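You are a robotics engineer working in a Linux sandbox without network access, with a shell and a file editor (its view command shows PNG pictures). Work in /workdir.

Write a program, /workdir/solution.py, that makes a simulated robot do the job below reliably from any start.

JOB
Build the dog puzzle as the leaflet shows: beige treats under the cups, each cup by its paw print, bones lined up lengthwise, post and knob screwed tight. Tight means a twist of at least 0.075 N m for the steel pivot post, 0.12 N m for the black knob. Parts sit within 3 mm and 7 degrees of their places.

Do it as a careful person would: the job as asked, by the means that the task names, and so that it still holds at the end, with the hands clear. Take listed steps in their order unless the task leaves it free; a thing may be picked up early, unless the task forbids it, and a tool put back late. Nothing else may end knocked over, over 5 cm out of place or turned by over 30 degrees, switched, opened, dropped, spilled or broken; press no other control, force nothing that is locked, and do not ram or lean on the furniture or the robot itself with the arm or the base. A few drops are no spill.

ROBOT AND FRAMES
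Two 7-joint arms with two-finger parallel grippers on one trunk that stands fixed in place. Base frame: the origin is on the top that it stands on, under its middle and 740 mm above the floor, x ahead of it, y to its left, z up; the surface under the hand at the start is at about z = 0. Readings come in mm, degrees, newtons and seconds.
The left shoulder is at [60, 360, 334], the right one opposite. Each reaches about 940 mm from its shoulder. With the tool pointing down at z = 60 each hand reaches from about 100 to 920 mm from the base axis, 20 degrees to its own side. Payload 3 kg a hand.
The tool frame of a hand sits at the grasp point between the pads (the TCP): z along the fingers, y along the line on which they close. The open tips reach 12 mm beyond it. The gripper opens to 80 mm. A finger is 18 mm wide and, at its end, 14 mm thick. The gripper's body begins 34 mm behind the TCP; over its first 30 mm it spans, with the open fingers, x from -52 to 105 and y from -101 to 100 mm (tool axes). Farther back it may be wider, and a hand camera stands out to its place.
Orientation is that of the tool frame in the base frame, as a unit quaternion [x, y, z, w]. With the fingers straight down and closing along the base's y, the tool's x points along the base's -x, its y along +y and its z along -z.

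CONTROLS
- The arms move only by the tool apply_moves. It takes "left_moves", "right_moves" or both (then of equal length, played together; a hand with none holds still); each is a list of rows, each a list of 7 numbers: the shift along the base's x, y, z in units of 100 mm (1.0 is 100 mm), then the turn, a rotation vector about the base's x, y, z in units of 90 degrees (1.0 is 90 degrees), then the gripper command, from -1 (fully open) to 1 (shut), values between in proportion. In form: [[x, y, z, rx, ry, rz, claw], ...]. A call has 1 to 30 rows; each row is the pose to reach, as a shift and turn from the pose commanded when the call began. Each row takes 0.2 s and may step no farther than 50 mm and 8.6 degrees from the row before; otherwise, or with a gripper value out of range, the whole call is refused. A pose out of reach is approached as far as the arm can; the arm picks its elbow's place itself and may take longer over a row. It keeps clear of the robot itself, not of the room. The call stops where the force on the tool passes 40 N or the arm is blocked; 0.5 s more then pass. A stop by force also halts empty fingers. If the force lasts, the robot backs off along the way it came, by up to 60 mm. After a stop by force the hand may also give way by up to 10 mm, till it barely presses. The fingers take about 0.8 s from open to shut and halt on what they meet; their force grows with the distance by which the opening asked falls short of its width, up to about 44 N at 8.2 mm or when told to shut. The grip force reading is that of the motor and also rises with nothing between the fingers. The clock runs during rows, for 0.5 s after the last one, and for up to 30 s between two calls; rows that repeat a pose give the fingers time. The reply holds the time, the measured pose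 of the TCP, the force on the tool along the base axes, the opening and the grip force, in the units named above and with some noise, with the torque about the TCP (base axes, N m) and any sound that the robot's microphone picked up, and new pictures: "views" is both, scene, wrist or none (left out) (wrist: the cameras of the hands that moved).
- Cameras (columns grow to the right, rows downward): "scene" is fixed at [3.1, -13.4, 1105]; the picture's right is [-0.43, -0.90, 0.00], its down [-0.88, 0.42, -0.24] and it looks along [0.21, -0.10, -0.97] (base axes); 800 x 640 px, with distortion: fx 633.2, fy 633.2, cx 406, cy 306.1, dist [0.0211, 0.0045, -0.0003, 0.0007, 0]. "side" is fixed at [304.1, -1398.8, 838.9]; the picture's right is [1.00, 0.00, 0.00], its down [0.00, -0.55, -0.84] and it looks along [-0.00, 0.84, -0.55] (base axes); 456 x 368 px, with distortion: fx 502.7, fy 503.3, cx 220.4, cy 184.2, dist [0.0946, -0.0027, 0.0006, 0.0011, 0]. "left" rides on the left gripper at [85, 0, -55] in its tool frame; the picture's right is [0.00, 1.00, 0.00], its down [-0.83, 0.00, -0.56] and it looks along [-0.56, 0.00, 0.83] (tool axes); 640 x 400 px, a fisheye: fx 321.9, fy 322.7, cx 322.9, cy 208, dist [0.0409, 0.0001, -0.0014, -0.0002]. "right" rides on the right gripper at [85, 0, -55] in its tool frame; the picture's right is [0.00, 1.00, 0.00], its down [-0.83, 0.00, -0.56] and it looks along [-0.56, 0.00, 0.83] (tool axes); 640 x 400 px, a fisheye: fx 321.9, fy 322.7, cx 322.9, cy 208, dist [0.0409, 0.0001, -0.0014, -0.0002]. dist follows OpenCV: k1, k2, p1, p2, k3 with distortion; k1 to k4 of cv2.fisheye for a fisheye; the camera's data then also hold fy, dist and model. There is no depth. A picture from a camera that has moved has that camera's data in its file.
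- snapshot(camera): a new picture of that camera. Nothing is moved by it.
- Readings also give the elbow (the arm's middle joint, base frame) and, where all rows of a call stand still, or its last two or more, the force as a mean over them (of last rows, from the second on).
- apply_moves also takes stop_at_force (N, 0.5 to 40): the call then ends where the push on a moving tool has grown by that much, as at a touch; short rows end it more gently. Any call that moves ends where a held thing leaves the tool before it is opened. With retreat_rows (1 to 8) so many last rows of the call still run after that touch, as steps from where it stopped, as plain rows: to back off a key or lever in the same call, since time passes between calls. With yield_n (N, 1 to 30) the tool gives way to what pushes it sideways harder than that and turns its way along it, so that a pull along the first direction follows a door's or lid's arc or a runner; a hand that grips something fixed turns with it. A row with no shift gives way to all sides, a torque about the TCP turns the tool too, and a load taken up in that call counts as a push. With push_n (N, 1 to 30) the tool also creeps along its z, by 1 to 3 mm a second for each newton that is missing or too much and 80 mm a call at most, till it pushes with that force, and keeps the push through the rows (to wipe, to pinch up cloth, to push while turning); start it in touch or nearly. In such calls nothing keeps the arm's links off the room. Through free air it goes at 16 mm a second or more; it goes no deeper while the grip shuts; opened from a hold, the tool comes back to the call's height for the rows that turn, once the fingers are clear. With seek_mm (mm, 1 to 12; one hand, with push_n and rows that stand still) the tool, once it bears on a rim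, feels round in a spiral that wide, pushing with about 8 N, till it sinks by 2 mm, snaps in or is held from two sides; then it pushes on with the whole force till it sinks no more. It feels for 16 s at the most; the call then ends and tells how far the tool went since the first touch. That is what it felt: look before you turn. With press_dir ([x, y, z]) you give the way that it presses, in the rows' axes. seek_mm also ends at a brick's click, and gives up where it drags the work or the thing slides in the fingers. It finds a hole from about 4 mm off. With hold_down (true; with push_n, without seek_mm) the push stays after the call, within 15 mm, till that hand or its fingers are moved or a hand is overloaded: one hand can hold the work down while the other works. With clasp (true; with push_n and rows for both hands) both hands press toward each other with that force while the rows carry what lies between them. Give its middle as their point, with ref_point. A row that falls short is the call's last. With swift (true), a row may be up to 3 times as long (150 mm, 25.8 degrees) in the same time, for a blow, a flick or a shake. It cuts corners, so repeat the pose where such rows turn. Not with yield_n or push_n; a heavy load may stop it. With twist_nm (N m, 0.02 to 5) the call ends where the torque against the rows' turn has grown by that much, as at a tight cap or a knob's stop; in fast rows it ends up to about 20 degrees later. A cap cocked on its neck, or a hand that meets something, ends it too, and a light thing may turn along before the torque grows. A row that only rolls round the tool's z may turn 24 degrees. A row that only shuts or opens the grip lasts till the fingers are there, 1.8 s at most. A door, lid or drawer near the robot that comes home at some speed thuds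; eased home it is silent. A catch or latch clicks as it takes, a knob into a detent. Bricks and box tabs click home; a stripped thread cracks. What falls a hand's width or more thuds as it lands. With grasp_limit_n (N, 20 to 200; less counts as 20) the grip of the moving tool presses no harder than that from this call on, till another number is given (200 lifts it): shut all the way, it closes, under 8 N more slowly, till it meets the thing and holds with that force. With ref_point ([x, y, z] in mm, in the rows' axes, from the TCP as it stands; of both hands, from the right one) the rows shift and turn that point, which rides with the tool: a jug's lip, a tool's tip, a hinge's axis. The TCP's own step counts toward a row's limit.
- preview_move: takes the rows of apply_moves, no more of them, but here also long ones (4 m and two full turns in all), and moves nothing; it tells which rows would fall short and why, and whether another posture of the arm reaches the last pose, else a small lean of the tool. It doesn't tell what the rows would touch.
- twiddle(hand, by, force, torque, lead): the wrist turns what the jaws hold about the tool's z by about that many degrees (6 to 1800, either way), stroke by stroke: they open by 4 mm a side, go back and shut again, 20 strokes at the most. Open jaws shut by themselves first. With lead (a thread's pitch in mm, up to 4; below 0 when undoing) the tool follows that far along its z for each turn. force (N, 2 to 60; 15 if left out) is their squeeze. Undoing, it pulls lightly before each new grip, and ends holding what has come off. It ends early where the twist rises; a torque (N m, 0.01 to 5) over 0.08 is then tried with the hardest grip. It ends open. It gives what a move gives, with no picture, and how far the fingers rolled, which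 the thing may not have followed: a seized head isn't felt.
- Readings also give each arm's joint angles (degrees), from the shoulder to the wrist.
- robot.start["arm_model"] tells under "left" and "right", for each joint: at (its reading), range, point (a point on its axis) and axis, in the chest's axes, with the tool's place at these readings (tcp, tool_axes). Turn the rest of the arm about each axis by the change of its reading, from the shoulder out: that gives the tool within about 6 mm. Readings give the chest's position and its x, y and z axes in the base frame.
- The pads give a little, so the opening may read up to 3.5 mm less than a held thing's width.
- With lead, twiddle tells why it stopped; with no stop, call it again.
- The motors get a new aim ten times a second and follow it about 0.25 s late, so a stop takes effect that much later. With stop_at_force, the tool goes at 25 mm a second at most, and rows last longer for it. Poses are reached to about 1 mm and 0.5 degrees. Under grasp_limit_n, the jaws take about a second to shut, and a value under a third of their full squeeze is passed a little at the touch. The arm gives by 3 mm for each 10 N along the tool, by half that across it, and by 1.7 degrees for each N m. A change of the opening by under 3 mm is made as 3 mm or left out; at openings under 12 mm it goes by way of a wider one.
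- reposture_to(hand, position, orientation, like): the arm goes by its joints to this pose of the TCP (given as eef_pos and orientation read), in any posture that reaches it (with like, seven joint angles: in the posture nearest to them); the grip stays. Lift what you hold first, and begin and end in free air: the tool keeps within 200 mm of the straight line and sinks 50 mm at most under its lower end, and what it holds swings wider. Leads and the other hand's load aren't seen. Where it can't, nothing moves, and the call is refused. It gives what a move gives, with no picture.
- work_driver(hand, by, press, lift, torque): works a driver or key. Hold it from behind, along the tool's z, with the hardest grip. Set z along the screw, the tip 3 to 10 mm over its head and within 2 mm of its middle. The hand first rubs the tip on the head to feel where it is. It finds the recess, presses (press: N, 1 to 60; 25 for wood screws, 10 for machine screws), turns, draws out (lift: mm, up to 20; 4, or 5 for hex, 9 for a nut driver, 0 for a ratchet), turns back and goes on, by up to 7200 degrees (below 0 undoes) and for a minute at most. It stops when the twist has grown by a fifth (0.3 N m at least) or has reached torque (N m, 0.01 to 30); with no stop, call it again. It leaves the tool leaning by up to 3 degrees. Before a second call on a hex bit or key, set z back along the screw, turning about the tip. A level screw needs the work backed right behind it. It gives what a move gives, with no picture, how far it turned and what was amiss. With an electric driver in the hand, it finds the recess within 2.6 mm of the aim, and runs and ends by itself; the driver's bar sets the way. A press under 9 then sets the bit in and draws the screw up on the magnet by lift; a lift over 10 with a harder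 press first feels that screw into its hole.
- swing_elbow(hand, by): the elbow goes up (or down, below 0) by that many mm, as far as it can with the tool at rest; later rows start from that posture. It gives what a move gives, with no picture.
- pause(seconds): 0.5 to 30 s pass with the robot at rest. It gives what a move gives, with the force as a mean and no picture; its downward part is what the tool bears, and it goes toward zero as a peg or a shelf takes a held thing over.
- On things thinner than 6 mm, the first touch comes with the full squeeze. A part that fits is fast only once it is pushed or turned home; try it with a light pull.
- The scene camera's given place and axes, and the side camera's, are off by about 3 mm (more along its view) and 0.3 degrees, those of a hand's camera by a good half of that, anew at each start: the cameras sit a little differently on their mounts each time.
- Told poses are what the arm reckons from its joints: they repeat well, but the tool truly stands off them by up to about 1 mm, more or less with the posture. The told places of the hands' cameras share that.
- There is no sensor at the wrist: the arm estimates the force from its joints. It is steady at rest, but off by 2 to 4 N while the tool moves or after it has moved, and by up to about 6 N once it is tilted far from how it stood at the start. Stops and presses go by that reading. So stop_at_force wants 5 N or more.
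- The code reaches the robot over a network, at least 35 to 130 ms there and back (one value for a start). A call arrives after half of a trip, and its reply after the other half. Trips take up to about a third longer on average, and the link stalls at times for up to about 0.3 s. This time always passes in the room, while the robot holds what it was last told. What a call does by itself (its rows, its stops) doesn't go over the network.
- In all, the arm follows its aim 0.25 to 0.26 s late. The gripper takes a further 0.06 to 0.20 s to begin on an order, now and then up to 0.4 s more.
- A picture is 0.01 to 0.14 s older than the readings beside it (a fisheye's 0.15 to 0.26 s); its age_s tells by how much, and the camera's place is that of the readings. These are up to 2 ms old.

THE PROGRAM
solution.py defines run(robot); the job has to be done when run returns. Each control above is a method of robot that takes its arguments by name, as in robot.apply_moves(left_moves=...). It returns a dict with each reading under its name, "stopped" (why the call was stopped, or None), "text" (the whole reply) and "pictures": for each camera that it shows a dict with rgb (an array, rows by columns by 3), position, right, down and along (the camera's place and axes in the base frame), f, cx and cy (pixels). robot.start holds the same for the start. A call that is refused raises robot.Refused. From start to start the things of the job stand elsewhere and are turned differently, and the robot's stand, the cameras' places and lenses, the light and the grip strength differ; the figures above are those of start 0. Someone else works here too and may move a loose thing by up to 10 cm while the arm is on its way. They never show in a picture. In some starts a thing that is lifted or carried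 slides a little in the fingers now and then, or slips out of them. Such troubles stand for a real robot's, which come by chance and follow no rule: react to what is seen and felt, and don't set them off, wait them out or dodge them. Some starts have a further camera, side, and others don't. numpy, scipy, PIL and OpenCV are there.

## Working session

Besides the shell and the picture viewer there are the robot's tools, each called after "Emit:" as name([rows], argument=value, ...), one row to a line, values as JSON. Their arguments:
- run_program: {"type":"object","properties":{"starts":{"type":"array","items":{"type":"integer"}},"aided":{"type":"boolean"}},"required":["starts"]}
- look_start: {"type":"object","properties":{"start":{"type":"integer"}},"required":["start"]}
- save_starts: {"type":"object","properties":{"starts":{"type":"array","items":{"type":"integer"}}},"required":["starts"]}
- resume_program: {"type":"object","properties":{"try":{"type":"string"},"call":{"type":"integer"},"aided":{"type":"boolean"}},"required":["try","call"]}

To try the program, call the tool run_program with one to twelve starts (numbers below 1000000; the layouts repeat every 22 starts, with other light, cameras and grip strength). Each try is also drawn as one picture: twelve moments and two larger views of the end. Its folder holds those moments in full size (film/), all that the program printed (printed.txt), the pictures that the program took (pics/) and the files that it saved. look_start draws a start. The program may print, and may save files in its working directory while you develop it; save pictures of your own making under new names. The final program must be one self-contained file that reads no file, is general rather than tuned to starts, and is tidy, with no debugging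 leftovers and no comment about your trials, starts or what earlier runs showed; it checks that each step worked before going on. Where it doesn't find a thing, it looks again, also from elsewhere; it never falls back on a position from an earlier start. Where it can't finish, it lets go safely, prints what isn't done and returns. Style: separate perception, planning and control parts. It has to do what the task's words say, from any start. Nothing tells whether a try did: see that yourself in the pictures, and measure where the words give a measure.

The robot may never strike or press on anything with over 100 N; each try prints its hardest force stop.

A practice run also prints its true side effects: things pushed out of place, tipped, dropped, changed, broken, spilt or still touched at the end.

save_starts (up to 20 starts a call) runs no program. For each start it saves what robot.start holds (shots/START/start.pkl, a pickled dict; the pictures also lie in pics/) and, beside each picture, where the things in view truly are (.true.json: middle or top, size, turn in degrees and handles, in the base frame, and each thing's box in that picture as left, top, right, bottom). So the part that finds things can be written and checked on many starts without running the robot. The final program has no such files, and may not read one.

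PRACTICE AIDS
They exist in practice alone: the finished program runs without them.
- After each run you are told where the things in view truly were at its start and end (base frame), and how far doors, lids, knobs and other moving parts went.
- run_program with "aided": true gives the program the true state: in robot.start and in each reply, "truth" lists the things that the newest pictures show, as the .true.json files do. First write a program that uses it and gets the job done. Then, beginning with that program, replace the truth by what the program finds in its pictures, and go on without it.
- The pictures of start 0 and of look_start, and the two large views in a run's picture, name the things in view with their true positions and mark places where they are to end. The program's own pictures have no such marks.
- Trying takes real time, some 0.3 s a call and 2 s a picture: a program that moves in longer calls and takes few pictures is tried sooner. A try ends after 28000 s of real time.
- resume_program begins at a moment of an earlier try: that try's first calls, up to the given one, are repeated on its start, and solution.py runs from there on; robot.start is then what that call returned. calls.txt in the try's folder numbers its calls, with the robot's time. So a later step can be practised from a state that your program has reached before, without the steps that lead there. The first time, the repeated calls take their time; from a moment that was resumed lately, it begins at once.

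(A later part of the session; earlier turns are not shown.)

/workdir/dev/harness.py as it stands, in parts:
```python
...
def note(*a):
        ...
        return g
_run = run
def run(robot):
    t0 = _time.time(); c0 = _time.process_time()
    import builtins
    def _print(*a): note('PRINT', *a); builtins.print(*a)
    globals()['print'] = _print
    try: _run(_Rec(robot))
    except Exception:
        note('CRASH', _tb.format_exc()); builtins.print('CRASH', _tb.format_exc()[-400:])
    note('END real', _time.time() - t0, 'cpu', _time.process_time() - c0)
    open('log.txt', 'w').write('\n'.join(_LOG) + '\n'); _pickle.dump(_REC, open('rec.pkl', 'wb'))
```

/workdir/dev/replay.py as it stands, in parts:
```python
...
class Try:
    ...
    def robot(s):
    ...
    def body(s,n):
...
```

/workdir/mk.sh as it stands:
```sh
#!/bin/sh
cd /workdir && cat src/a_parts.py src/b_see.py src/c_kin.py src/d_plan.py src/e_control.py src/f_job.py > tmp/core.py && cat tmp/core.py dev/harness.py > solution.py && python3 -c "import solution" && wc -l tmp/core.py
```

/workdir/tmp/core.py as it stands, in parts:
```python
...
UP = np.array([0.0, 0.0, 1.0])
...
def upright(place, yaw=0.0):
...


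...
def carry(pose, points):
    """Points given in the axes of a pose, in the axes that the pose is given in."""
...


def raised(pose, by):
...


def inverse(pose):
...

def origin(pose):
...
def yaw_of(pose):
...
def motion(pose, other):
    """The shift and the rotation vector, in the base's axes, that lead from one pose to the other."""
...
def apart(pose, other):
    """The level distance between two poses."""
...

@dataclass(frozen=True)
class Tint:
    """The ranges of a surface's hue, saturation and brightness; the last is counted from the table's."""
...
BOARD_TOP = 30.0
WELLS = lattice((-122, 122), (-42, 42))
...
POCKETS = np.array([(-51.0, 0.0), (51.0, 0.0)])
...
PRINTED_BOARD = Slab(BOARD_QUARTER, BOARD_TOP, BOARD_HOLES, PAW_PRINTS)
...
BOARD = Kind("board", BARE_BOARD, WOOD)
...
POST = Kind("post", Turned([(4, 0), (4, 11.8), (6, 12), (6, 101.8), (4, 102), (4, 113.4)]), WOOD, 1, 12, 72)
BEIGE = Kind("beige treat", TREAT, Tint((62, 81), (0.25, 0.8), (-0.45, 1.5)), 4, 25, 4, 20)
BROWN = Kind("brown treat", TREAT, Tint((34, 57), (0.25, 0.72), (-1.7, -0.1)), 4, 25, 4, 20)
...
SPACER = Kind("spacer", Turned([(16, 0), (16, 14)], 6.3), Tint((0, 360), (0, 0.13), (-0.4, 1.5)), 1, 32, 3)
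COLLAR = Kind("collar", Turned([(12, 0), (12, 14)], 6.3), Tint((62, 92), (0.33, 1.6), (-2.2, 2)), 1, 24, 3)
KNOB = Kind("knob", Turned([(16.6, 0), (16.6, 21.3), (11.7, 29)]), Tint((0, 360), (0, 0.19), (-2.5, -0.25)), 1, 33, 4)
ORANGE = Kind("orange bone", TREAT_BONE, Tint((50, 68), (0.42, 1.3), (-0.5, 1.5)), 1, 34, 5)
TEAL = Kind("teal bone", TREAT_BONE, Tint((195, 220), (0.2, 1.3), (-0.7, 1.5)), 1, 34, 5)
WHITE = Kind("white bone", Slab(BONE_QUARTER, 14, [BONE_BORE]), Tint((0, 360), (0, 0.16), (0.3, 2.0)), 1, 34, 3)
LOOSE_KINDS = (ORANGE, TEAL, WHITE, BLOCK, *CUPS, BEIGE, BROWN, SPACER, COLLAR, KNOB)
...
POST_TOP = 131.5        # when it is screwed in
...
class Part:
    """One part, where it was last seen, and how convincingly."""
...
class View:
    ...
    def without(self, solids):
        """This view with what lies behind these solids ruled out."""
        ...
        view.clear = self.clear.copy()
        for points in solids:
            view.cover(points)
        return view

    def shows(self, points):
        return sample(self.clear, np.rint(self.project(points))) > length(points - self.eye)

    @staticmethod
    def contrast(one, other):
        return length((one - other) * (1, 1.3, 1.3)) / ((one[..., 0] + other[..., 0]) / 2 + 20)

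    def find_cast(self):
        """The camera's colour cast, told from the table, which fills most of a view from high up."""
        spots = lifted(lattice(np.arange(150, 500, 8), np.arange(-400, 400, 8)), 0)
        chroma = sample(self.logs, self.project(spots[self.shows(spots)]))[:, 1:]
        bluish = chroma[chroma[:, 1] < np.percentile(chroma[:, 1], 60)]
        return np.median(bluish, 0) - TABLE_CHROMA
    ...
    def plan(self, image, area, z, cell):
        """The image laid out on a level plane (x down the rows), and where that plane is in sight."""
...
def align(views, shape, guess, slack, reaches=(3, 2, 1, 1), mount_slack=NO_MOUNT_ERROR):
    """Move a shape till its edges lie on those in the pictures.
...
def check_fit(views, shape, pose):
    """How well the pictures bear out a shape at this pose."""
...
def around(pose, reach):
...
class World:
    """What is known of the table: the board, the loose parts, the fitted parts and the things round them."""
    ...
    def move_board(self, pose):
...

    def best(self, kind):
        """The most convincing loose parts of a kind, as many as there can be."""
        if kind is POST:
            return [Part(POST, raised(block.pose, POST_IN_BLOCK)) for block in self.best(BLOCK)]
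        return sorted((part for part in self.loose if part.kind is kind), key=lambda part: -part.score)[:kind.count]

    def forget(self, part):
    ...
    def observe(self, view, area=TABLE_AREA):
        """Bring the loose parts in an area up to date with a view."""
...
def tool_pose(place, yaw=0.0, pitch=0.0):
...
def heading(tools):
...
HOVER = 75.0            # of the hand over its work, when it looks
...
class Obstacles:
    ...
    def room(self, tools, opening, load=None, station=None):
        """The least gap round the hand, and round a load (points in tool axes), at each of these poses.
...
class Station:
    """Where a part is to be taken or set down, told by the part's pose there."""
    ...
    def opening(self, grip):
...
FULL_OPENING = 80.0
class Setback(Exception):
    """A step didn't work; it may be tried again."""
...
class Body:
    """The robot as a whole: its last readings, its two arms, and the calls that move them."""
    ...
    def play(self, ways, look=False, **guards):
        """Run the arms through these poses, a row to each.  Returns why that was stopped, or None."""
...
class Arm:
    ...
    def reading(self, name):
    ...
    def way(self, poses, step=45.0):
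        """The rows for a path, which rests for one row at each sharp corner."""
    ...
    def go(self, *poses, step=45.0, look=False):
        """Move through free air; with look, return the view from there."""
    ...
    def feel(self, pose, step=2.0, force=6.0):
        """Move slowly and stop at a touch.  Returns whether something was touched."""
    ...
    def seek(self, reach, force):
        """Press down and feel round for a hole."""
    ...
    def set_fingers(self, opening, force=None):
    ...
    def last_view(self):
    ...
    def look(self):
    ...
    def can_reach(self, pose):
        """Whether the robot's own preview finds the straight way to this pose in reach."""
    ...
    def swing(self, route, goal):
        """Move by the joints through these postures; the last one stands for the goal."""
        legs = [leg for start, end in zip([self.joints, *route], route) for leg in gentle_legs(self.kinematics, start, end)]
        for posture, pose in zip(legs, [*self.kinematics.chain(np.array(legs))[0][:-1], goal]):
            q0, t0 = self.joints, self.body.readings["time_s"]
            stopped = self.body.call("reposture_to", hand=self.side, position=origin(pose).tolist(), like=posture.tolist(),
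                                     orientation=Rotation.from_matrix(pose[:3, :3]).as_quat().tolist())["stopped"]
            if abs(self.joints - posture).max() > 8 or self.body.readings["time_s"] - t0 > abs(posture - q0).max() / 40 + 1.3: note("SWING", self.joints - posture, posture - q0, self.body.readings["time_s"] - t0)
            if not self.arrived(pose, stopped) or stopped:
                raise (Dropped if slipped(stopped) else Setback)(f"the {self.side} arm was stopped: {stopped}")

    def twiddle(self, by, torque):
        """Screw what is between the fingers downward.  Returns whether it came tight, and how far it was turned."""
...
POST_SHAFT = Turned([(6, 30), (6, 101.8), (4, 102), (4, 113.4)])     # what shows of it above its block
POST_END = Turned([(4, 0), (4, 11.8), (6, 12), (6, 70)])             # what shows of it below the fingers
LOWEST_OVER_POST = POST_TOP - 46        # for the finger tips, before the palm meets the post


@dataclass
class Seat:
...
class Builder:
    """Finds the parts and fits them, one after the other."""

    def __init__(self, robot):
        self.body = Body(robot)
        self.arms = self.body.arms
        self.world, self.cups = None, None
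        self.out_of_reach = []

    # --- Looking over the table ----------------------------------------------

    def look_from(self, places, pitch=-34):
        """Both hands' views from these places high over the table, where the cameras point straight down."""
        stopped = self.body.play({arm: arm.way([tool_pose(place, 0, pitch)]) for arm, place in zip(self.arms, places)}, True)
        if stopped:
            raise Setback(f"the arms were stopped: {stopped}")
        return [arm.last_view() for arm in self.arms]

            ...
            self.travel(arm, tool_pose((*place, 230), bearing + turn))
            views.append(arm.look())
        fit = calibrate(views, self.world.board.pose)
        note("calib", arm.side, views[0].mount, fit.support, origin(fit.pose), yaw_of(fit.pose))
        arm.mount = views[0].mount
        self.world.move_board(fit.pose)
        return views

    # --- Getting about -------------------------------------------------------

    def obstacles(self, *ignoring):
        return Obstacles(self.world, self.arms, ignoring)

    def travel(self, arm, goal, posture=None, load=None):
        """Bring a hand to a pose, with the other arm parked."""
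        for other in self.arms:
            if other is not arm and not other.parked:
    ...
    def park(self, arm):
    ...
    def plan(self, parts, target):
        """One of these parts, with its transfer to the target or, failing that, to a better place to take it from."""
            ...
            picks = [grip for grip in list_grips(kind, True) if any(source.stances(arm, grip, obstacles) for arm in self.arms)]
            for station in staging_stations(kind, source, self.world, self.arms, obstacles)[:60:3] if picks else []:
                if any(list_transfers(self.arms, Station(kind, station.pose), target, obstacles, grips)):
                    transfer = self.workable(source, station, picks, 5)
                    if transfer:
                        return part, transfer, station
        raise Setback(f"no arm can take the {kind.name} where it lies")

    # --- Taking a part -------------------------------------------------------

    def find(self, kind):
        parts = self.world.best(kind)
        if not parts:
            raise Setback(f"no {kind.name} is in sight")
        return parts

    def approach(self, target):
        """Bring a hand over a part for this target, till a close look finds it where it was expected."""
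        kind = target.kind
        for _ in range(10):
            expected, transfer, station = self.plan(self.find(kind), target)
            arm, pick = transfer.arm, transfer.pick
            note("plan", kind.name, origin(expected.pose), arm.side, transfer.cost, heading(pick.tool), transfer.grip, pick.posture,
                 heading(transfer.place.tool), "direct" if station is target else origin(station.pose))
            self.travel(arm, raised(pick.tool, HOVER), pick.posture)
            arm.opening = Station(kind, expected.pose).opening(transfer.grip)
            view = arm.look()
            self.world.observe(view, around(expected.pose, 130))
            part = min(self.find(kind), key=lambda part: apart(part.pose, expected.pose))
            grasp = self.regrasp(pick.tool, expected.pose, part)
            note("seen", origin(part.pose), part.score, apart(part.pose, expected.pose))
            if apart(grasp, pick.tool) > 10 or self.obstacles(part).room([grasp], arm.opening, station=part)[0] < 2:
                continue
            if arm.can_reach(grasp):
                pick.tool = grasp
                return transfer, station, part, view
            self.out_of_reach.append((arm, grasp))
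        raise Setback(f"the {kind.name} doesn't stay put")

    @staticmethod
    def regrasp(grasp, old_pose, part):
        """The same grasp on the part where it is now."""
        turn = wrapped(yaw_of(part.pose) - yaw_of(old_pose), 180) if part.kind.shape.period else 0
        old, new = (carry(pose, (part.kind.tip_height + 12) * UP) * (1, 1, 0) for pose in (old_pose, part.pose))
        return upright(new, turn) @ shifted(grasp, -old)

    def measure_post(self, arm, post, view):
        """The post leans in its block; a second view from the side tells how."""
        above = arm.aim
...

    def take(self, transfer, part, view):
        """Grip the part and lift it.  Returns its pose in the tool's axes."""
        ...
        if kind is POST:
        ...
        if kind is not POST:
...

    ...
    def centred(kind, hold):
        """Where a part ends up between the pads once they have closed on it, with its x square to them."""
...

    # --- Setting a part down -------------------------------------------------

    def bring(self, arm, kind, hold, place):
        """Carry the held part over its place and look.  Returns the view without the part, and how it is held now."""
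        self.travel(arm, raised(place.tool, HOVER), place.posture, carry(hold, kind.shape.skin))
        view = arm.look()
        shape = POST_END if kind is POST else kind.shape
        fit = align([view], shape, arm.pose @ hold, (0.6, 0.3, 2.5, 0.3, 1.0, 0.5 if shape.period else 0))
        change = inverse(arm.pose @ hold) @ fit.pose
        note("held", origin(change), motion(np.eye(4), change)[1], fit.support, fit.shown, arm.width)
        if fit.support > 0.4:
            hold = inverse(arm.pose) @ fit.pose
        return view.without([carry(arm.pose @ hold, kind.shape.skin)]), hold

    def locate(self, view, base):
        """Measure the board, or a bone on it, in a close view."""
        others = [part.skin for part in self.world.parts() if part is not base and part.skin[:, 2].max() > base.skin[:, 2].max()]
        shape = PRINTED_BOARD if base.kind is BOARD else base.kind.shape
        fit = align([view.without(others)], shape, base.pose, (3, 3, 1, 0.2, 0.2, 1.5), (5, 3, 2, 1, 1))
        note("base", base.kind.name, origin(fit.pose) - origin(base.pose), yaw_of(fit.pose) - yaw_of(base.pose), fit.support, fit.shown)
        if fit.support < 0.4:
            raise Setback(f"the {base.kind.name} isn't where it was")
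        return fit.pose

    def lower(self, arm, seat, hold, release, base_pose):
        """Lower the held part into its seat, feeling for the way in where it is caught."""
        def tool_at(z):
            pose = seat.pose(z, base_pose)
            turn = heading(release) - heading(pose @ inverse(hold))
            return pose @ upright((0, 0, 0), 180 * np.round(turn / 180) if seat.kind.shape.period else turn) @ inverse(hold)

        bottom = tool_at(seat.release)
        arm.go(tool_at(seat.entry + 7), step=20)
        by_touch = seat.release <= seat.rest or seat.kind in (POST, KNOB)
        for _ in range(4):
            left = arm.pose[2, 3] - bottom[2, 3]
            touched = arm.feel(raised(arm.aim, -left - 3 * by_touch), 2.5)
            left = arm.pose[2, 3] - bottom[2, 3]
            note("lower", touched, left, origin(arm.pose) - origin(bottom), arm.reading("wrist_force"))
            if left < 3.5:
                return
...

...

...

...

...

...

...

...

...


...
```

```bash
cd /workdir && cp -r src tmp/src_v2 && python3 - <<'E'
import re
s=open('src/f_job.py').read()
head=s[:s.index('@dataclass\nclass Seat')]
survey=s[s.index('    # --- Looking over the table'):s.index('    # --- Getting about')]
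about=s[s.index('    # --- Getting about'):s.index('    # --- Taking a part')]
new=head+'''ATTEMPTS = 8


@dataclass
class Seat:
    """A place in the puzzle.  Its heights are those of the part's foot over the table."""
    kind: Kind
    base: Kind          # the board, or the bone with the pocket
    spot: tuple         # in the base's axes
    entry: float        # where the part could first touch something
    release: float      # where it is let go
    rest: float         # where it comes to lie
    torque: float = 0.0

    def pose(self, z, base_pose):
        top = self.base.shape.height
        return upright(carry(base_pose, (*self.spot, top)) + (z - base_pose[2, 3] - top) * UP, yaw_of(base_pose))


def leaflet_steps(cups):
    """The seats in the leaflet's order."""
    def over_post(kind, rest):
        return Seat(kind, BOARD, (0, 0), POST_TOP, max(rest, LOWEST_OVER_POST - kind.tip_height), rest)

    def pockets(bone, top):
        return [Seat(BROWN, bone, pocket, top, top + 1.5 - BROWN.tip_height, top - 17) for pocket in POCKETS]

    return [*(Seat(BEIGE, BOARD, well, BOARD_TOP, BOARD_TOP + 1.5 - BEIGE.tip_height, 14.5) for well in WELLS),
            *(Seat(cup, BOARD, well, BOARD_TOP, 23, 23) for well, cup in zip(WELLS, cups)),
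            Seat(POST, BOARD, (0, 0), BOARD_TOP, 21.8, 18.1, torque=0.14),
            over_post(SPACER, 30),
            over_post(ORANGE, 44), *pockets(ORANGE, 64),
            over_post(TEAL, 65), *pockets(TEAL, 85),
            over_post(WHITE, 86),
            over_post(COLLAR, 101),
            Seat(KNOB, BOARD, (0, 0), POST_TOP, 123.5, 120, torque=0.2)]


@dataclass
class Load:
    """A part in a hand: its pose in the tool's axes, and where it is bound for."""
    kind: Kind
    arm: Arm
    grip: Grip
    hold: np.ndarray
    station: Station
    place: Stance

    @property
    def skin(self):
        return carry(self.hold, self.kind.shape.skin)


class Builder:
    """Finds the parts and fits them, one after the other."""

    def __init__(self, robot):
        self.body = Body(robot)
        self.arms = self.body.arms
        self.world, self.cups, self.load = None, None, None
        self.out_of_reach = []

'''+survey+about+'''    # --- Taking a part -------------------------------------------------------

    def find(self, kind):
        parts = self.world.best(kind)
        if not parts:
            raise Setback(f"no {kind.name} is in sight")
        return parts

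    def approach(self, target):
        """Bring a hand over a part for this target, till a close look finds it where it was expected."""
        kind = target.kind
        for _ in range(10):
            expected, transfer, station = self.plan(self.find(kind), target)
            arm, pick = transfer.arm, transfer.pick
            note("plan", kind.name, origin(expected.pose), arm.side, transfer.cost, heading(pick.tool), transfer.grip, pick.posture,
                 heading(transfer.place.tool), "direct" if station is target else origin(station.pose))
            self.travel(arm, raised(pick.tool, HOVER), pick.posture)
            arm.opening = Station(kind, expected.pose).opening(transfer.grip)
            view = arm.look()
            expected.score /= 2
            self.world.observe(view, around(expected.pose, 130))
            part = min(self.find(kind), key=lambda part: apart(part.pose, expected.pose))
            grasp = self.regrasp(pick.tool, expected.pose, part)
            note("seen", origin(part.pose), part.score, apart(part.pose, expected.pose), part is expected)
            if apart(grasp, pick.tool) > 10 or self.obstacles(part).room([grasp], arm.opening, station=part)[0] < 2:
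                continue
            if arm.can_reach(grasp):
                pick.tool = grasp
                return transfer, station, part, view
            self.out_of_reach.append((arm, grasp))
        raise Setback(f"the {kind.name} doesn't stay put")

'''+s[s.index('    @staticmethod\n    def regrasp'):s.index('    def take(self')]+'''    def take(self, target):
        """Grip a part for this target and lift it."""
        transfer, station, part, view = self.approach(target)
        arm, grasp, kind, seen = transfer.arm, transfer.pick.tool, part.kind, part
        if kind is POST:
            seen = self.measure_post(arm, part, view)
            grasp = self.regrasp(grasp, part.pose, seen)
        arm.go(raised(grasp, kind.shape.height - kind.tip_height + 8), step=25)
        if self.body.play({arm: arm.way([grasp], 4)}, look=True, stop_at_force=8):
            raise Setback(f"the fingers met something on their way down to the {kind.name}")
        shape, close = POST_SHAFT if kind is POST else kind.shape, arm.last_view()
        if kind is not POST:
            seen = Part(kind, align([view, close], shape, part.pose, (3, 3, 1, 0, 0, 3 if shape.period else 0)).pose)
        last = check_fit([close], shape, seen.pose)
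        note("bottom", origin(seen.pose), last.support, last.shown, carry(inverse(arm.pose), origin(seen.pose)))
        if last.support < 0.4:
            raise Setback(f"the {kind.name} isn't between the fingers")
        hold = self.centred(kind, inverse(arm.pose) @ seen.pose)
        arm.set_fingers(0, kind.grip_force)
        note("grip", arm.width, arm.reading("finger_force"))
        if abs(arm.width - transfer.grip.width + 1.5) > 3.5:
            raise Setback(f"the fingers missed the {kind.name}")
        self.world.forget(part)
        self.world.post_in_block &= kind is not POST
        self.load = Load(kind, arm, transfer.grip, hold, station, transfer.place)
        arm.go(raised(arm.aim, 30), step=10)
        arm.go(raised(arm.aim, HOVER - 30), step=25)

'''+s[s.index('    @staticmethod\n    def centred'):s.index('    # --- Setting a part down')]+'''    # --- Setting a part down -------------------------------------------------

    def bring(self):
        """Carry the load over its place and see how it is held now.  Returns the view without it."""
        load = self.load
        arm, kind = load.arm, load.kind
        self.travel(arm, raised(load.place.tool, HOVER), load.place.posture, load.skin)
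        view = arm.look()
        shape = POST_END if kind is POST else kind.shape
        fit = align([view], shape, arm.pose @ load.hold, (0.6, 0.3, 2.5, 0.3, 1.0, 0.5 if shape.period else 0))
        change = inverse(arm.pose @ load.hold) @ fit.pose
        note("held", origin(change), motion(np.eye(4), change)[1], fit.support, fit.shown, arm.width)
        if fit.support > 0.4:
            load.hold = inverse(arm.pose) @ fit.pose
        return view.without([carry(arm.pose, load.skin)])

    def locate(self, view, base):
        """Measure the board, or a bone on it, in a close view."""
        others = [part.skin for part in self.world.parts() if part is not base and part.skin[:, 2].max() > base.skin[:, 2].max()]
        shape = PRINTED_BOARD if base.kind is BOARD else base.kind.shape
        fit = align([view.without(others)], shape, base.pose, (3, 3, 1, 0.2, 0.2, 1.5), (5, 3, 2, 1, 1))
        note("base", base.kind.name, origin(fit.pose) - origin(base.pose), yaw_of(fit.pose) - yaw_of(base.pose), fit.support, fit.shown)
        if fit.support < 0.4:
            raise Setback(f"the {base.kind.name} isn't where it was")
        if base.kind is BOARD:
            self.world.move_board(fit.pose)
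        return fit.pose

    def lower(self, seat, base_pose):
        """Lower the load into its seat, feeling for the way in where it is caught."""
        arm, hold = self.load.arm, self.load.hold

        def tool_at(z):
            pose = seat.pose(z, base_pose)
            turn = heading(arm.aim) - heading(pose @ inverse(hold))
            return pose @ upright((0, 0, 0), 180 * np.round(turn / 180) if seat.kind.shape.period else turn) @ inverse(hold)

        bottom = tool_at(seat.release)
        arm.go(tool_at(seat.entry + 7), step=20)
        by_touch = seat.release <= seat.rest or seat.torque > 0
        for _ in range(4):
            left = arm.pose[2, 3] - bottom[2, 3]
            touched = arm.feel(raised(arm.aim, -left - 3 * by_touch), 2.5)
            left = arm.pose[2, 3] - bottom[2, 3]
            note("lower", touched, left, origin(arm.pose) - origin(bottom), arm.reading("wrist_force"))
            if left < 3.5:
                return
            arm.seek(4, 8)
            note("seek", origin(arm.pose) - origin(bottom), self.body.readings["stopped"])
        raise Setback(f"the {seat.kind.name} doesn't go in")

    def let_go(self, arm):
        """Open the fingers, lift the hand clear and look."""
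        arm.set_fingers(arm.width + 11)
        self.load = None
        arm.go(raised(arm.aim, 30), step=12)
        return arm.go(raised(arm.aim, HOVER - 30), step=25, look=True)

    def set_down(self):
        """Stand the load on the table."""
        load = self.load
        self.bring()
        load.arm.go(raised(load.place.tool, 8), step=20)
        load.arm.feel(raised(load.place.tool, -2))
        self.world.loose.append(Part(load.kind, load.station.pose, 0.5))
        self.world.observe(self.let_go(load.arm), around(load.station.pose, 60))

    def screw(self, arm, seat, base_pose):
        """Screw the part that stands started in its thread down tight."""
        kind = seat.kind
        arm.set_fingers(kind.grip_width + 8)
        self.load = None
        arm.go(tool_pose((*origin(seat.pose(0, base_pose))[:2], arm.aim[2, 3]), heading(arm.aim)), step=5)
        for _ in range(8):
            tight = arm.twiddle(720, seat.torque)
            r = self.body.readings
            note("twiddle", tight, r.get("fingers rolled"), r["stopped"], origin(arm.pose), heading(arm.pose), arm.joints)
            if tight:
                return
        raise Setback(f"the {kind.name} doesn't come tight")

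    def put_in(self, seat):
        """Fit the load into its seat and see that it sits there."""
        arm, kind = self.load.arm, seat.kind
        base_pose = self.locate(self.bring(), self.world.built(seat.base))
        self.lower(seat, base_pose)
        if seat.torque:
            self.screw(arm, seat, base_pose)
        part = Part(kind, seat.pose(seat.rest, self.world.built(seat.base).pose))
        self.world.fitted.append(part)
        view = self.let_go(arm)
        fit = align([view], kind.shape, seat.pose(seat.rest, base_pose), (2, 2, 2, 0, 0, 4 if kind.shape.period else 0))
        note("rest", kind.name, origin(fit.pose) - origin(seat.pose(seat.rest, base_pose)), yaw_of(fit.pose) - yaw_of(base_pose), fit.support, fit.shown)
        if kind.shape.period:
            part.pose = upright(origin(part.pose), yaw_of(fit.pose))

    # --- The leaflet's steps -------------------------------------------------

    def recover(self, setback):
        """After a setback, lift the working hand clear and see how things lie now."""
        if isinstance(setback, Dropped):
            self.load = None
        for arm in self.arms:
            if not arm.parked:
                if not self.load:
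                    arm.set_fingers(min(max(arm.width + 10, arm.opening), FULL_OPENING))
                view = arm.go(raised(arm.aim, np.clip(200 - arm.aim[2, 3], 0, 120)), step=20, look=True)
                self.world.observe(view, around(arm.pose, 250))

    def fit(self, seat):
        """Do one step of the leaflet, trying again after a setback."""
        setbacks = 0
        while setbacks < ATTEMPTS:
            try:
                target = Station(seat.kind, seat.pose(seat.release, self.world.built(seat.base).pose), 4.0)
                if not self.load:
                    self.take(target)
                if self.load.station.pose[2, 3] > 1:
                    return self.put_in(seat)
                self.set_down()
            except Setback as setback:
                print(setback)
                setbacks += 1
                self.recover(setback)
        raise Setback(f"the {seat.kind.name} is not fitted")

    def build(self):
        self.survey()
        for seat in leaflet_steps(self.cups):
            self.fit(seat)
        for arm in self.arms:
            self.park(arm)


def run(robot):
    Builder(robot).build()
'''
new=new.replace("meets the post\n\n\nATTEMPTS","meets the post\nATTEMPTS")
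open('src/f_job.py','w').write(new)
s=open('src/b_see.py').read()
s=s.replace('''    def best(self, kind):
        """The most convincing loose parts of a kind, as many as there can be."""''','''    def built(self, kind):
        return next(part for part in (self.board, *self.fitted) if part.kind is kind)

    def best(self, kind):
        """The most convincing loose parts of a kind, as many as there can be."""''')
s=s.replace('''        return sorted((part for part in self.loose if part.kind is kind), key=lambda part: -part.score)[:kind.count]''',
'''        left = kind.count - sum(part.kind is kind for part in self.fitted)
        return sorted((part for part in self.loose if part.kind is kind), key=lambda part: -part.score)[:left]''')
open('src/b_see.py','w').write(s)
s=open('dev/harness.py').read()
s=s.replace("_run = run\n",'''_KINDS = {k.name: k for k in (*LOOSE_KINDS, POST, BOARD)}
_CHECK = []
def _plain(v):
    if isinstance(v, Part): return ('PART', {k: _plain(x) for k, x in vars(v).items()})
    if isinstance(v, Kind): return ('KIND', v.name)
    if isinstance(v, list): return [_plain(x) for x in v]
    return v.copy() if isinstance(v, np.ndarray) else v
def _rich(v):
    if isinstance(v, tuple) and len(v) == 2 and isinstance(v[0], str):
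        return _KINDS[v[1]] if v[0] == 'KIND' else Part(**{k: _rich(x) for k, x in v[1].items()})
    return [_rich(x) for x in v] if isinstance(v, list) else v
def _restore(b, c):
    b.world = World(np.eye(4), 0, None); vars(b.world).update({k: _rich(v) for k, v in c['world'].items()}); b.cups = _rich(c['cups'])
    for a, d in zip(b.arms, c['arms']): vars(a).update(d)
_fit = Builder.fit; _STATE['step'] = 0; _STATE['from'] = 0; _STATE['to'] = 99
def _fit_saved(self, seat):
    k = _STATE['step']; _STATE['step'] += 1
    if not _STATE['from'] <= k <= _STATE['to']: return
    _CHECK.append(dict(step=k, call=_STATE['n'], world={a: _plain(v) for a, v in vars(self.world).items()}, cups=_plain(list(self.cups)),
                       arms=[{a: getattr(arm, a) for a in ('aim', 'opening', 'mount', 'cast')} for arm in self.arms], start=_STATE['start']))
    note('STEP', k, seat.kind.name)
    return _fit(self, seat)
Builder.fit = _fit_saved
def _run(robot):
    _STATE['start'] = _REC[0][2]
    if RESUME:
        c = [c for c in _pickle.load(open(f'/workdir/runs/{RESUME[0]}/check.pkl', 'rb')) if c['step'] == RESUME[1]][0]
        now = robot.start; robot.start = _STATE['start'] = c['start']; _STATE['from'] = RESUME[1]; _STATE['to'] = (RESUME + (99,))[2]
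        _REC[0] = ('start', None, dict(c['start'], pictures=_REC[0][2]['pictures'])); _REC.extend([('skipped', None, {})] * c['call']); _STATE['n'] = c['call']
        def survey(self):
            self.body.readings = now; _restore(self, c)
            for a in self.arms: note('calib', a.side, a.mount)
        Builder.survey = survey
    _run0(robot)
_run0 = run
''').replace("_pickle.dump(_REC, open('rec.pkl', 'wb'))","_pickle.dump(_REC, open('rec.pkl', 'wb')); _pickle.dump(_CHECK, open('check.pkl', 'wb'))")
open('dev/harness.py','w').write(s)
open('mk.sh','w').write('''#!/bin/sh
# ./mk.sh [TRY STEP [LAST_STEP]]  (resume from a checkpoint)
cd /workdir && cat src/a_parts.py src/b_see.py src/c_kin.py src/d_plan.py src/e_control.py src/f_job.py > tmp/core.py && cat tmp/core.py dev/harness.py > solution.py
if [ -n "$1" ]; then echo "\\nRESUME = ('$1', $2, ${3:-99})" >> solution.py; grep "STEP $2 " runs/$1/log.txt; else echo "\\nRESUME = None" >> solution.py; fi
python3 -c "import solution" && wc -l tmp/core.py
''')
s=open('src/e_control.py').read()
s=s.replace(" or self.body.readings[\"time_s\"] - t0 > abs(posture - q0).max() / 40 + 1.3:",":")
open('src/e_control.py','w').write(s)
E
./mk.sh; tail -3 solution.py
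```

```text
    note('END real', _time.time() - t0, 'cpu', _time.process_time() - c0)
    open('log.txt', 'w').write('\n'.join(_LOG) + '\n'); _pickle.dump(_REC, open('rec.pkl', 'wb')); _pickle.dump(_CHECK, open('check.pkl', 'wb'))
\nRESUME = NoneTraceback (most recent call last):
  File "<string>", line 1, in <module>
    import solution
  File "/workdir/solution.py", line 1699
    \nRESUME = None
     ^
SyntaxError: unexpected character after line continuation character
```

Emit:
run_program(starts=[10], aided=true)

```text
start 10: the program crashed; ended at 0 s after 0 calls; force stops 0; side effects: none; picture: runs/016_start10/film.png
truly, at the start (base frame, mm): puzzle board middle [305.0, -10.0, 15.0], turned -90.0 degrees; beige dog treat middle [201.0, 206.0, 8.0], turned -42.0 degrees; red hiding cup middle [332.0, 444.0, 26.0], turned -38.0 degrees; beige dog treat middle [215.0, 321.0, 8.0], turned 99.0 degrees; blue hiding cup middle [88.0, 210.0, 26.0], turned 8.0 degrees; beige dog treat middle [325.0, 244.0, 8.0], turned -16.0 degrees; yellow hiding cup middle [588.0, 141.0, 26.0], turned -73.0 degrees; beige dog treat middle [302.0, 360.0, 8.0], turned -121.0 degrees; green hiding cup middle [402.0, 318.0, 26.0], turned -161.0 degrees; orange treat bone middle [192.0, -226.0, 11.0], turned -175.0 degrees; brown dog treat middle [403.0, 208.0, 8.0], turned 80.0 degrees; brown dog treat middle [330.0, 292.0, 8.0], turned 160.0 degrees; teal treat bone middle [281.0, -347.0, 11.0], turned 166.0 degrees; brown dog treat middle [501.0, 189.0, 8.0], turned 121.0 degrees; brown dog treat middle [576.0, 216.0, 8.0], turned 162.0 degrees; white cover bone middle [440.0, -314.0, 8.0], turned -106.0 degrees
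truly, at the end (base frame, mm): puzzle board middle [305.0, -10.0, 15.0], turned -90.0 degrees; beige dog treat middle [201.0, 206.0, 8.0], turned -42.0 degrees; red hiding cup middle [332.0, 444.0, 26.0], turned -38.0 degrees; beige dog treat middle [215.0, 321.0, 8.0], turned 99.0 degrees; blue hiding cup middle [88.0, 210.0, 26.0], turned 8.0 degrees; beige dog treat middle [325.0, 244.0, 8.0], turned -16.0 degrees; yellow hiding cup middle [588.0, 141.0, 26.0], turned -73.0 degrees; beige dog treat middle [302.0, 360.0, 8.0], turned -121.0 degrees; green hiding cup middle [402.0, 318.0, 26.0], turned -161.0 degrees; orange treat bone middle [192.0, -226.0, 11.0], turned -175.0 degrees; brown dog treat middle [403.0, 208.0, 8.0], turned 80.0 degrees; brown dog treat middle [330.0, 292.0, 8.0], turned 160.0 degrees; teal treat bone middle [281.0, -347.0, 11.0], turned 166.0 degrees; brown dog treat middle [501.0, 189.0, 8.0], turned 121.0 degrees; brown dog treat middle [576.0, 216.0, 8.0], turned 162.0 degrees; white cover bone middle [440.0, -314.0, 8.0], turned -106.0 degrees
Traceback (most recent call last):
  File "solution.py", line 1699
    \nRESUME = None
     ^
SyntaxError: unexpected character after line continuation character
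```

```bash
cd /workdir && sed -i 's/"\\nRESUME/"RESUME/g' mk.sh && echo >> dev/harness.py && ./mk.sh && tail -2 solution.py | cut -c1-80
```

```text
1623 tmp/core.py

RESUME = None
```

Emit:
run_program(starts=[10], aided=true)

```text
start 10: the program ran to its end; ended at 660 s after 343 calls; force stops 0; side effects: none; picture: runs/017_start10/film.png
truly, at the start (base frame, mm): puzzle board middle [305.0, -10.0, 15.0], turned -90.0 degrees; beige dog treat middle [201.0, 206.0, 8.0], turned -42.0 degrees; red hiding cup middle [332.0, 444.0, 26.0], turned -38.0 degrees; beige dog treat middle [215.0, 321.0, 8.0], turned 99.0 degrees; blue hiding cup middle [88.0, 210.0, 26.0], turned 8.0 degrees; beige dog treat middle [325.0, 244.0, 8.0], turned -16.0 degrees; yellow hiding cup middle [588.0, 141.0, 26.0], turned -73.0 degrees; beige dog treat middle [302.0, 360.0, 8.0], turned -121.0 degrees; green hiding cup middle [402.0, 318.0, 26.0], turned -161.0 degrees; orange treat bone middle [192.0, -226.0, 11.0], turned -175.0 degrees; brown dog treat middle [403.0, 208.0, 8.0], turned 80.0 degrees; brown dog treat middle [330.0, 292.0, 8.0], turned 160.0 degrees; teal treat bone middle [281.0, -347.0, 11.0], turned 166.0 degrees; brown dog treat middle [501.0, 189.0, 8.0], turned 121.0 degrees; brown dog treat middle [576.0, 216.0, 8.0], turned 162.0 degrees; white cover bone middle [440.0, -314.0, 8.0], turned -106.0 degrees
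truly, at the end (base frame, mm): puzzle board middle [305.0, -10.0, 15.0], turned -90.0 degrees; beige dog treat middle [265.0, 111.0, 22.0], turned -55.0 degrees; red hiding cup middle [264.0, 112.0, 49.0], turned -8.0 degrees; beige dog treat middle [262.0, -132.0, 22.0], turned 144.0 degrees; blue hiding cup middle [347.0, 112.0, 49.0], turned -22.0 degrees; beige dog treat middle [346.0, 111.0, 22.0], turned -48.0 degrees; yellow hiding cup middle [263.0, -133.0, 49.0], turned -163.0 degrees; beige dog treat middle [347.0, -133.0, 22.0], turned -92.0 degrees; green hiding cup middle [347.0, -132.0, 49.0], turned -177.0 degrees; orange treat bone middle [305.0, -11.0, 56.0], turned -90.0 degrees; brown dog treat middle [305.0, 40.0, 56.0], turned 95.0 degrees; brown dog treat middle [304.0, 39.0, 77.0], turned 101.0 degrees; teal treat bone middle [304.0, -10.0, 77.0], turned 90.0 degrees; brown dog treat middle [305.0, -62.0, 57.0], turned -164.0 degrees; brown dog treat middle [304.0, -63.0, 78.0], turned 88.0 degrees; white cover bone middle [305.0, -10.0, 95.0], turned -89.0 degrees
no arm can take the knob where it lies
no arm can take the knob where it lies
no arm can take the knob where it lies
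no arm can take the knob where it lies
no arm can take the knob where it lies
no arm can take the knob where it lies
no arm can take the knob where it lies
no arm can take the knob where it lies
CRASH ~~~^^^^^^^
  File "solution.py", line 1623, in run
    Builder(robot).build()
    ~~~~~~~~~~~~~~~~~~~~^^
  File "solution.py", line 1617, in build
    self.fit(seat)
    ~~~~~~~~^^^^^^
  File "solution.py", line 1675, in _fit_saved
    return _fit(self, seat)
  File "solution.py", line 1612, in fit
    raise Setback(f"the {seat.kind.name} is not fitted")
<run_path>.Setback: the knob is not fitted
```

```bash
cd /workdir && sed -n '/STEP 10 /,$p' runs/017_start10/log.txt | cut -c1-200 | head -120
```

```text
#180 t376 STEP 10 orange bone
#180 t376 plan orange bone [192.6 -227.5 0.0] left 4.09 -175.24 Grip(pitch=0, offset=0, width=34) [77.3 29.6 0.0 115.7 -0.1 34.6 -97.9] -89.99 direct
#184 t384 seen [192.0 -226.8 0.0] 0.82 1.00 False
#187 t388 bottom [191.8 -226.7 -0.2] 0.90 0.77 [-0.5 0.0 17.5]
#188 t389 grip 33.80 29.90
#193 t396 held [0.3 0.0 0.6] [0.0 -0.6 -0.0] 0.86 0.59 33.80
#193 t396 base board [0.5 -0.9 -0.1] 0.11 1.00 0.23
#195 t402 lower False -0.20 [0.4 -0.4 -0.2] [-1.5 -0.9 2.4]
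#198 t406 rest orange bone [0.3 -0.4 -0.0] 0.26 0.78 1.00
#198 t406 STEP 11 brown treat
#198 t406 plan brown treat [403.8 208.0 0.0] right 3.43 105.00 Grip(pitch=0, offset=0, width=25) [58.8 38.2 0.0 100.4 -0.0 41.5 -46.2] 120.00 direct
#202 t415 seen [402.5 208.0 0.0] 0.89 1.36 False
#205 t419 bottom [402.5 208.2 -0.1] 0.73 1.00 [-0.1 0.5 16.0]
#206 t420 grip 22.40 16.50
#210 t426 held [0.3 0.2 -0.4] [-0.1 1.0 -0.0] 0.56 0.58 22.40
#210 t426 base orange bone [-0.5 0.6 0.3] -0.11 0.90 0.67
#212 t428 lower False 0.24 [0.6 -0.0 0.2] [0.1 1.9 0.7]
#215 t432 rest brown treat [0.0 -0.8 1.9] 0.00 0.71 1.00
#215 t432 STEP 12 brown treat
#215 t432 plan brown treat [500.6 189.2 0.0] right 2.91 165.00 Grip(pitch=0, offset=0, width=25) [51.3 44.5 0.0 88.9 -0.1 46.6 -113.7] -120.00 direct
#217 t437 seen [500.2 189.0 0.0] 0.87 0.47 False
#220 t440 bottom [499.9 189.0 -0.5] 0.84 1.00 [0.1 0.1 16.8]
#221 t442 grip 22.20 16.50
#226 t449 held [0.5 -0.2 -0.2] [0.0 0.8 0.0] 0.37 0.58 22.20
#226 t449 base orange bone [0.2 0.1 0.3] 0.11 0.91 0.67
#228 t452 lower False 0.69 [-0.1 -0.6 0.7] [0.4 -0.4 -0.2]
#231 t456 rest brown treat [-0.1 -0.8 2.3] 0.00 0.73 1.00
#231 t456 STEP 13 teal bone
#231 t456 plan teal bone [281.4 -347.9 0.0] left 4.48 -14.16 Grip(pitch=0, offset=0, width=34) [72.6 51.4 -0.0 76.0 0.0 52.7 58.4] -89.88 direct
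#235 t468 seen [281.5 -347.3 0.0] 0.86 0.54 False
#238 t472 bottom [281.6 -347.3 -0.0] 0.89 0.74 [-0.2 -0.4 16.6]
#239 t473 grip 33.80 30.10
#243 t481 held [0.7 -0.1 -0.0] [-0.0 -0.4 0.3] 0.90 0.59 33.80
#243 t481 base board [-0.1 0.2 -0.2] -0.03 1.00 0.23
#245 t487 lower False -0.65 [0.1 -0.4 -0.6] [-1.8 0.4 1.8]
#248 t491 rest teal bone [-0.2 -0.5 0.1] -0.23 0.79 1.00
#248 t491 STEP 14 brown treat
#248 t491 plan brown treat [330.2 291.5 0.0] right 3.65 135.00 Grip(pitch=0, offset=0, width=25) [67.5 44.7 0.0 88.5 -0.1 46.9 -67.5] 75.00 direct
#252 t499 seen [328.9 291.6 0.0] 0.90 1.27 False
#255 t502 bottom [328.8 291.9 -0.4] 0.84 1.00 [-0.6 0.2 15.8]
#256 t505 grip 21.90 16.70
#260 t510 held [0.4 0.1 -0.7] [-0.0 0.8 -0.0] 0.52 0.57 21.90
#260 t510 base teal bone [-1.0 0.2 0.5] -0.04 0.87 0.63
#262 t513 lower False 0.73 [0.1 -0.0 0.7] [-0.1 1.5 0.0]
#265 t517 rest brown treat [-0.1 -0.4 -0.4] 0.00 0.74 1.00
#265 t517 STEP 15 brown treat
#265 t517 plan brown treat [575.2 216.4 0.0] right 2.74 135.00 Grip(pitch=0, offset=0, width=25) [48.2 59.1 0.0 61.9 -0.0 59.0 -86.8] 60.00 direct
#267 t522 seen [574.9 216.4 0.0] 0.85 0.32 False
#270 t525 bottom [574.9 216.5 -0.0] 0.78 1.00 [0.1 0.1 16.3]
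#271 t527 grip 22.00 17.00
#275 t534 held [0.4 0.1 -1.1] [-0.0 0.6 0.0] 0.46 0.57 22.00
#275 t534 base teal bone [-0.7 1.0 -0.1] -0.00 0.90 0.70
#277 t536 lower False 0.02 [0.1 -0.5 0.0] [1.5 1.3 0.5]
#280 t540 rest brown treat [-0.4 -1.6 0.5] 0.00 0.70 1.00
#280 t540 STEP 16 white bone
#280 t540 plan white bone [440.1 -314.2 0.0] right 3.15 73.72 Grip(pitch=0, offset=0, width=34) [6.4 4.6 0.4 159.0 -0.3 16.3 -66.6] 90.09 direct
#282 t544 seen [439.7 -314.3 0.0] 0.77 0.39 False
#285 t548 bottom [439.6 -314.0 0.2] 0.88 0.79 [-0.2 -0.1 14.8]
#286 t549 grip 33.80 30.00
#291 t555 held [-0.1 0.4 0.8] [-0.0 -0.4 -0.6] 0.76 0.58 33.80
#291 t555 base board [-0.6 0.8 0.0] -0.06 1.00 0.23
#293 t562 lower True 2.30 [0.6 0.4 2.3] [0.5 0.4 1.6]
#296 t565 rest white bone [0.1 -0.7 1.8] 0.92 0.72 1.00
#296 t565 STEP 17 collar
#296 t565 plan collar [451.5 183.2 0.0] right 1.29 90.00 Grip(pitch=0, offset=0, width=24) [54.2 39.1 0.0 98.8 -0.0 42.1 -35.8] 60.00 direct
#298 t569 seen [451.7 182.9 0.0] 0.84 0.35 False
#301 t573 bottom [451.7 182.9 0.2] 0.91 1.00 [0.1 -0.3 14.8]
#302 t574 grip 23.00 30.30
#306 t580 held [0.7 0.4 0.3] [-0.1 -0.7 -0.0] 0.94 0.74 23.00
#306 t580 base board [0.1 0.0 0.2] -0.02 0.99 0.43
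#308 t585 lower True 1.16 [0.5 0.7 1.2] [1.0 -0.2 1.1]
#311 t589 rest collar [1.1 1.1 -2.1] 0.00 0.83 1.00
#311 t589 STEP 18 knob
#311 t589 plan knob [472.2 -189.3 0.0] right 6.64 -45.00 Grip(pitch=0, offset=0, width=33) [22.6 11.5 -0.1 147.5 0.2 20.9 67.3] -30.00 direct
#313 t593 seen [639.2 -194.4 0.0] 0.34 167.05 False
#313 t593 PRINT no arm can take the knob where it lies
#315 t599 plan knob [472.4 -189.2 0.0] right 6.03 -45.00 Grip(pitch=0, offset=0, width=33) [22.6 11.5 -0.1 147.5 0.2 21.0 67.3] -30.00 direct
#317 t602 seen [639.2 -194.4 0.0] 0.34 166.90 False
#317 t602 PRINT no arm can take the knob where it lies
#319 t607 plan knob [472.5 -189.3 0.0] right 6.15 -45.00 Grip(pitch=0, offset=0, width=33) [22.6 11.6 -0.1 147.5 0.2 21.0 67.3] -30.00 direct
#321 t611 seen [639.2 -194.4 0.0] 0.34 166.72 False
#321 t611 PRINT no arm can take the knob where it lies
#323 t617 plan knob [472.5 -189.1 0.0] right 6.07 -45.00 Grip(pitch=0, offset=0, width=33) [22.6 11.6 -0.1 147.5 0.2 21.0 67.4] -30.00 direct
#325 t620 seen [639.2 -194.4 0.0] 0.34 166.78 False
#325 t620 PRINT no arm can take the knob where it lies
#327 t625 plan knob [472.3 -189.2 0.0] right 5.99 -45.00 Grip(pitch=0, offset=0, width=33) [22.6 11.5 -0.1 147.5 0.2 21.0 67.4] -30.00 direct
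#329 t628 seen [639.2 -194.4 0.0] 0.34 166.97 False
#329 t628 PRINT no arm can take the knob where it lies
#331 t633 plan knob [472.2 -189.3 0.0] right 5.94 -45.00 Grip(pitch=0, offset=0, width=33) [22.6 11.5 -0.1 147.5 0.2 20.9 67.3] -30.00 direct
#333 t638 seen [639.2 -194.4 0.0] 0.34 167.08 False
#333 t638 PRINT no arm can take the knob where it lies
#335 t642 plan knob [472.5 -189.3 0.0] right 6.14 -45.00 Grip(pitch=0, offset=0, width=33) [22.6 11.6 -0.1 147.5 0.2 21.0 67.3] -30.00 direct
#337 t646 seen [639.2 -194.4 0.0] 0.34 166.73 False
#337 t646 PRINT no arm can take the knob where it lies
#339 t651 plan knob [472.4 -189.2 0.0] right 6.08 -45.00 Grip(pitch=0, offset=0, width=33) [22.6 11.6 -0.1 147.5 0.2 21.0 67.3] -30.00 direct
#341 t655 seen [639.2 -194.4 0.0] 0.34 166.82 False
#341 t655 PRINT no arm can take the knob where it lies
#343 t660 CRASH Traceback (most recent call last):
  File "solution.py", line 1694, in run
    try: _run(_Rec(robot))
         ~~~~^^^^^^^^^^^^^
  File "solution.py", line 1687, in _run
    _run0(robot)
    ~~~~~^^^^^^^
  File "solution.py", line 1623, in run
    Builder(robot).build()
    ~~~~~~~~~~~~~~~~~~~~^^
  File "solution.py", line 1617, in build
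    self.fit(seat)
    ~~~~~~~~^^^^^^
  File "solution.py", line 1675, in _fit_saved
    return _fit(self, seat)
  File "solution.py", line 1612, in fit
    raise Setback(f"the {seat.kind.name} is not fitted")
<run_path>.Setback: the knob is not fitted

#343 t660 END real 608.60 cpu 70.43
```

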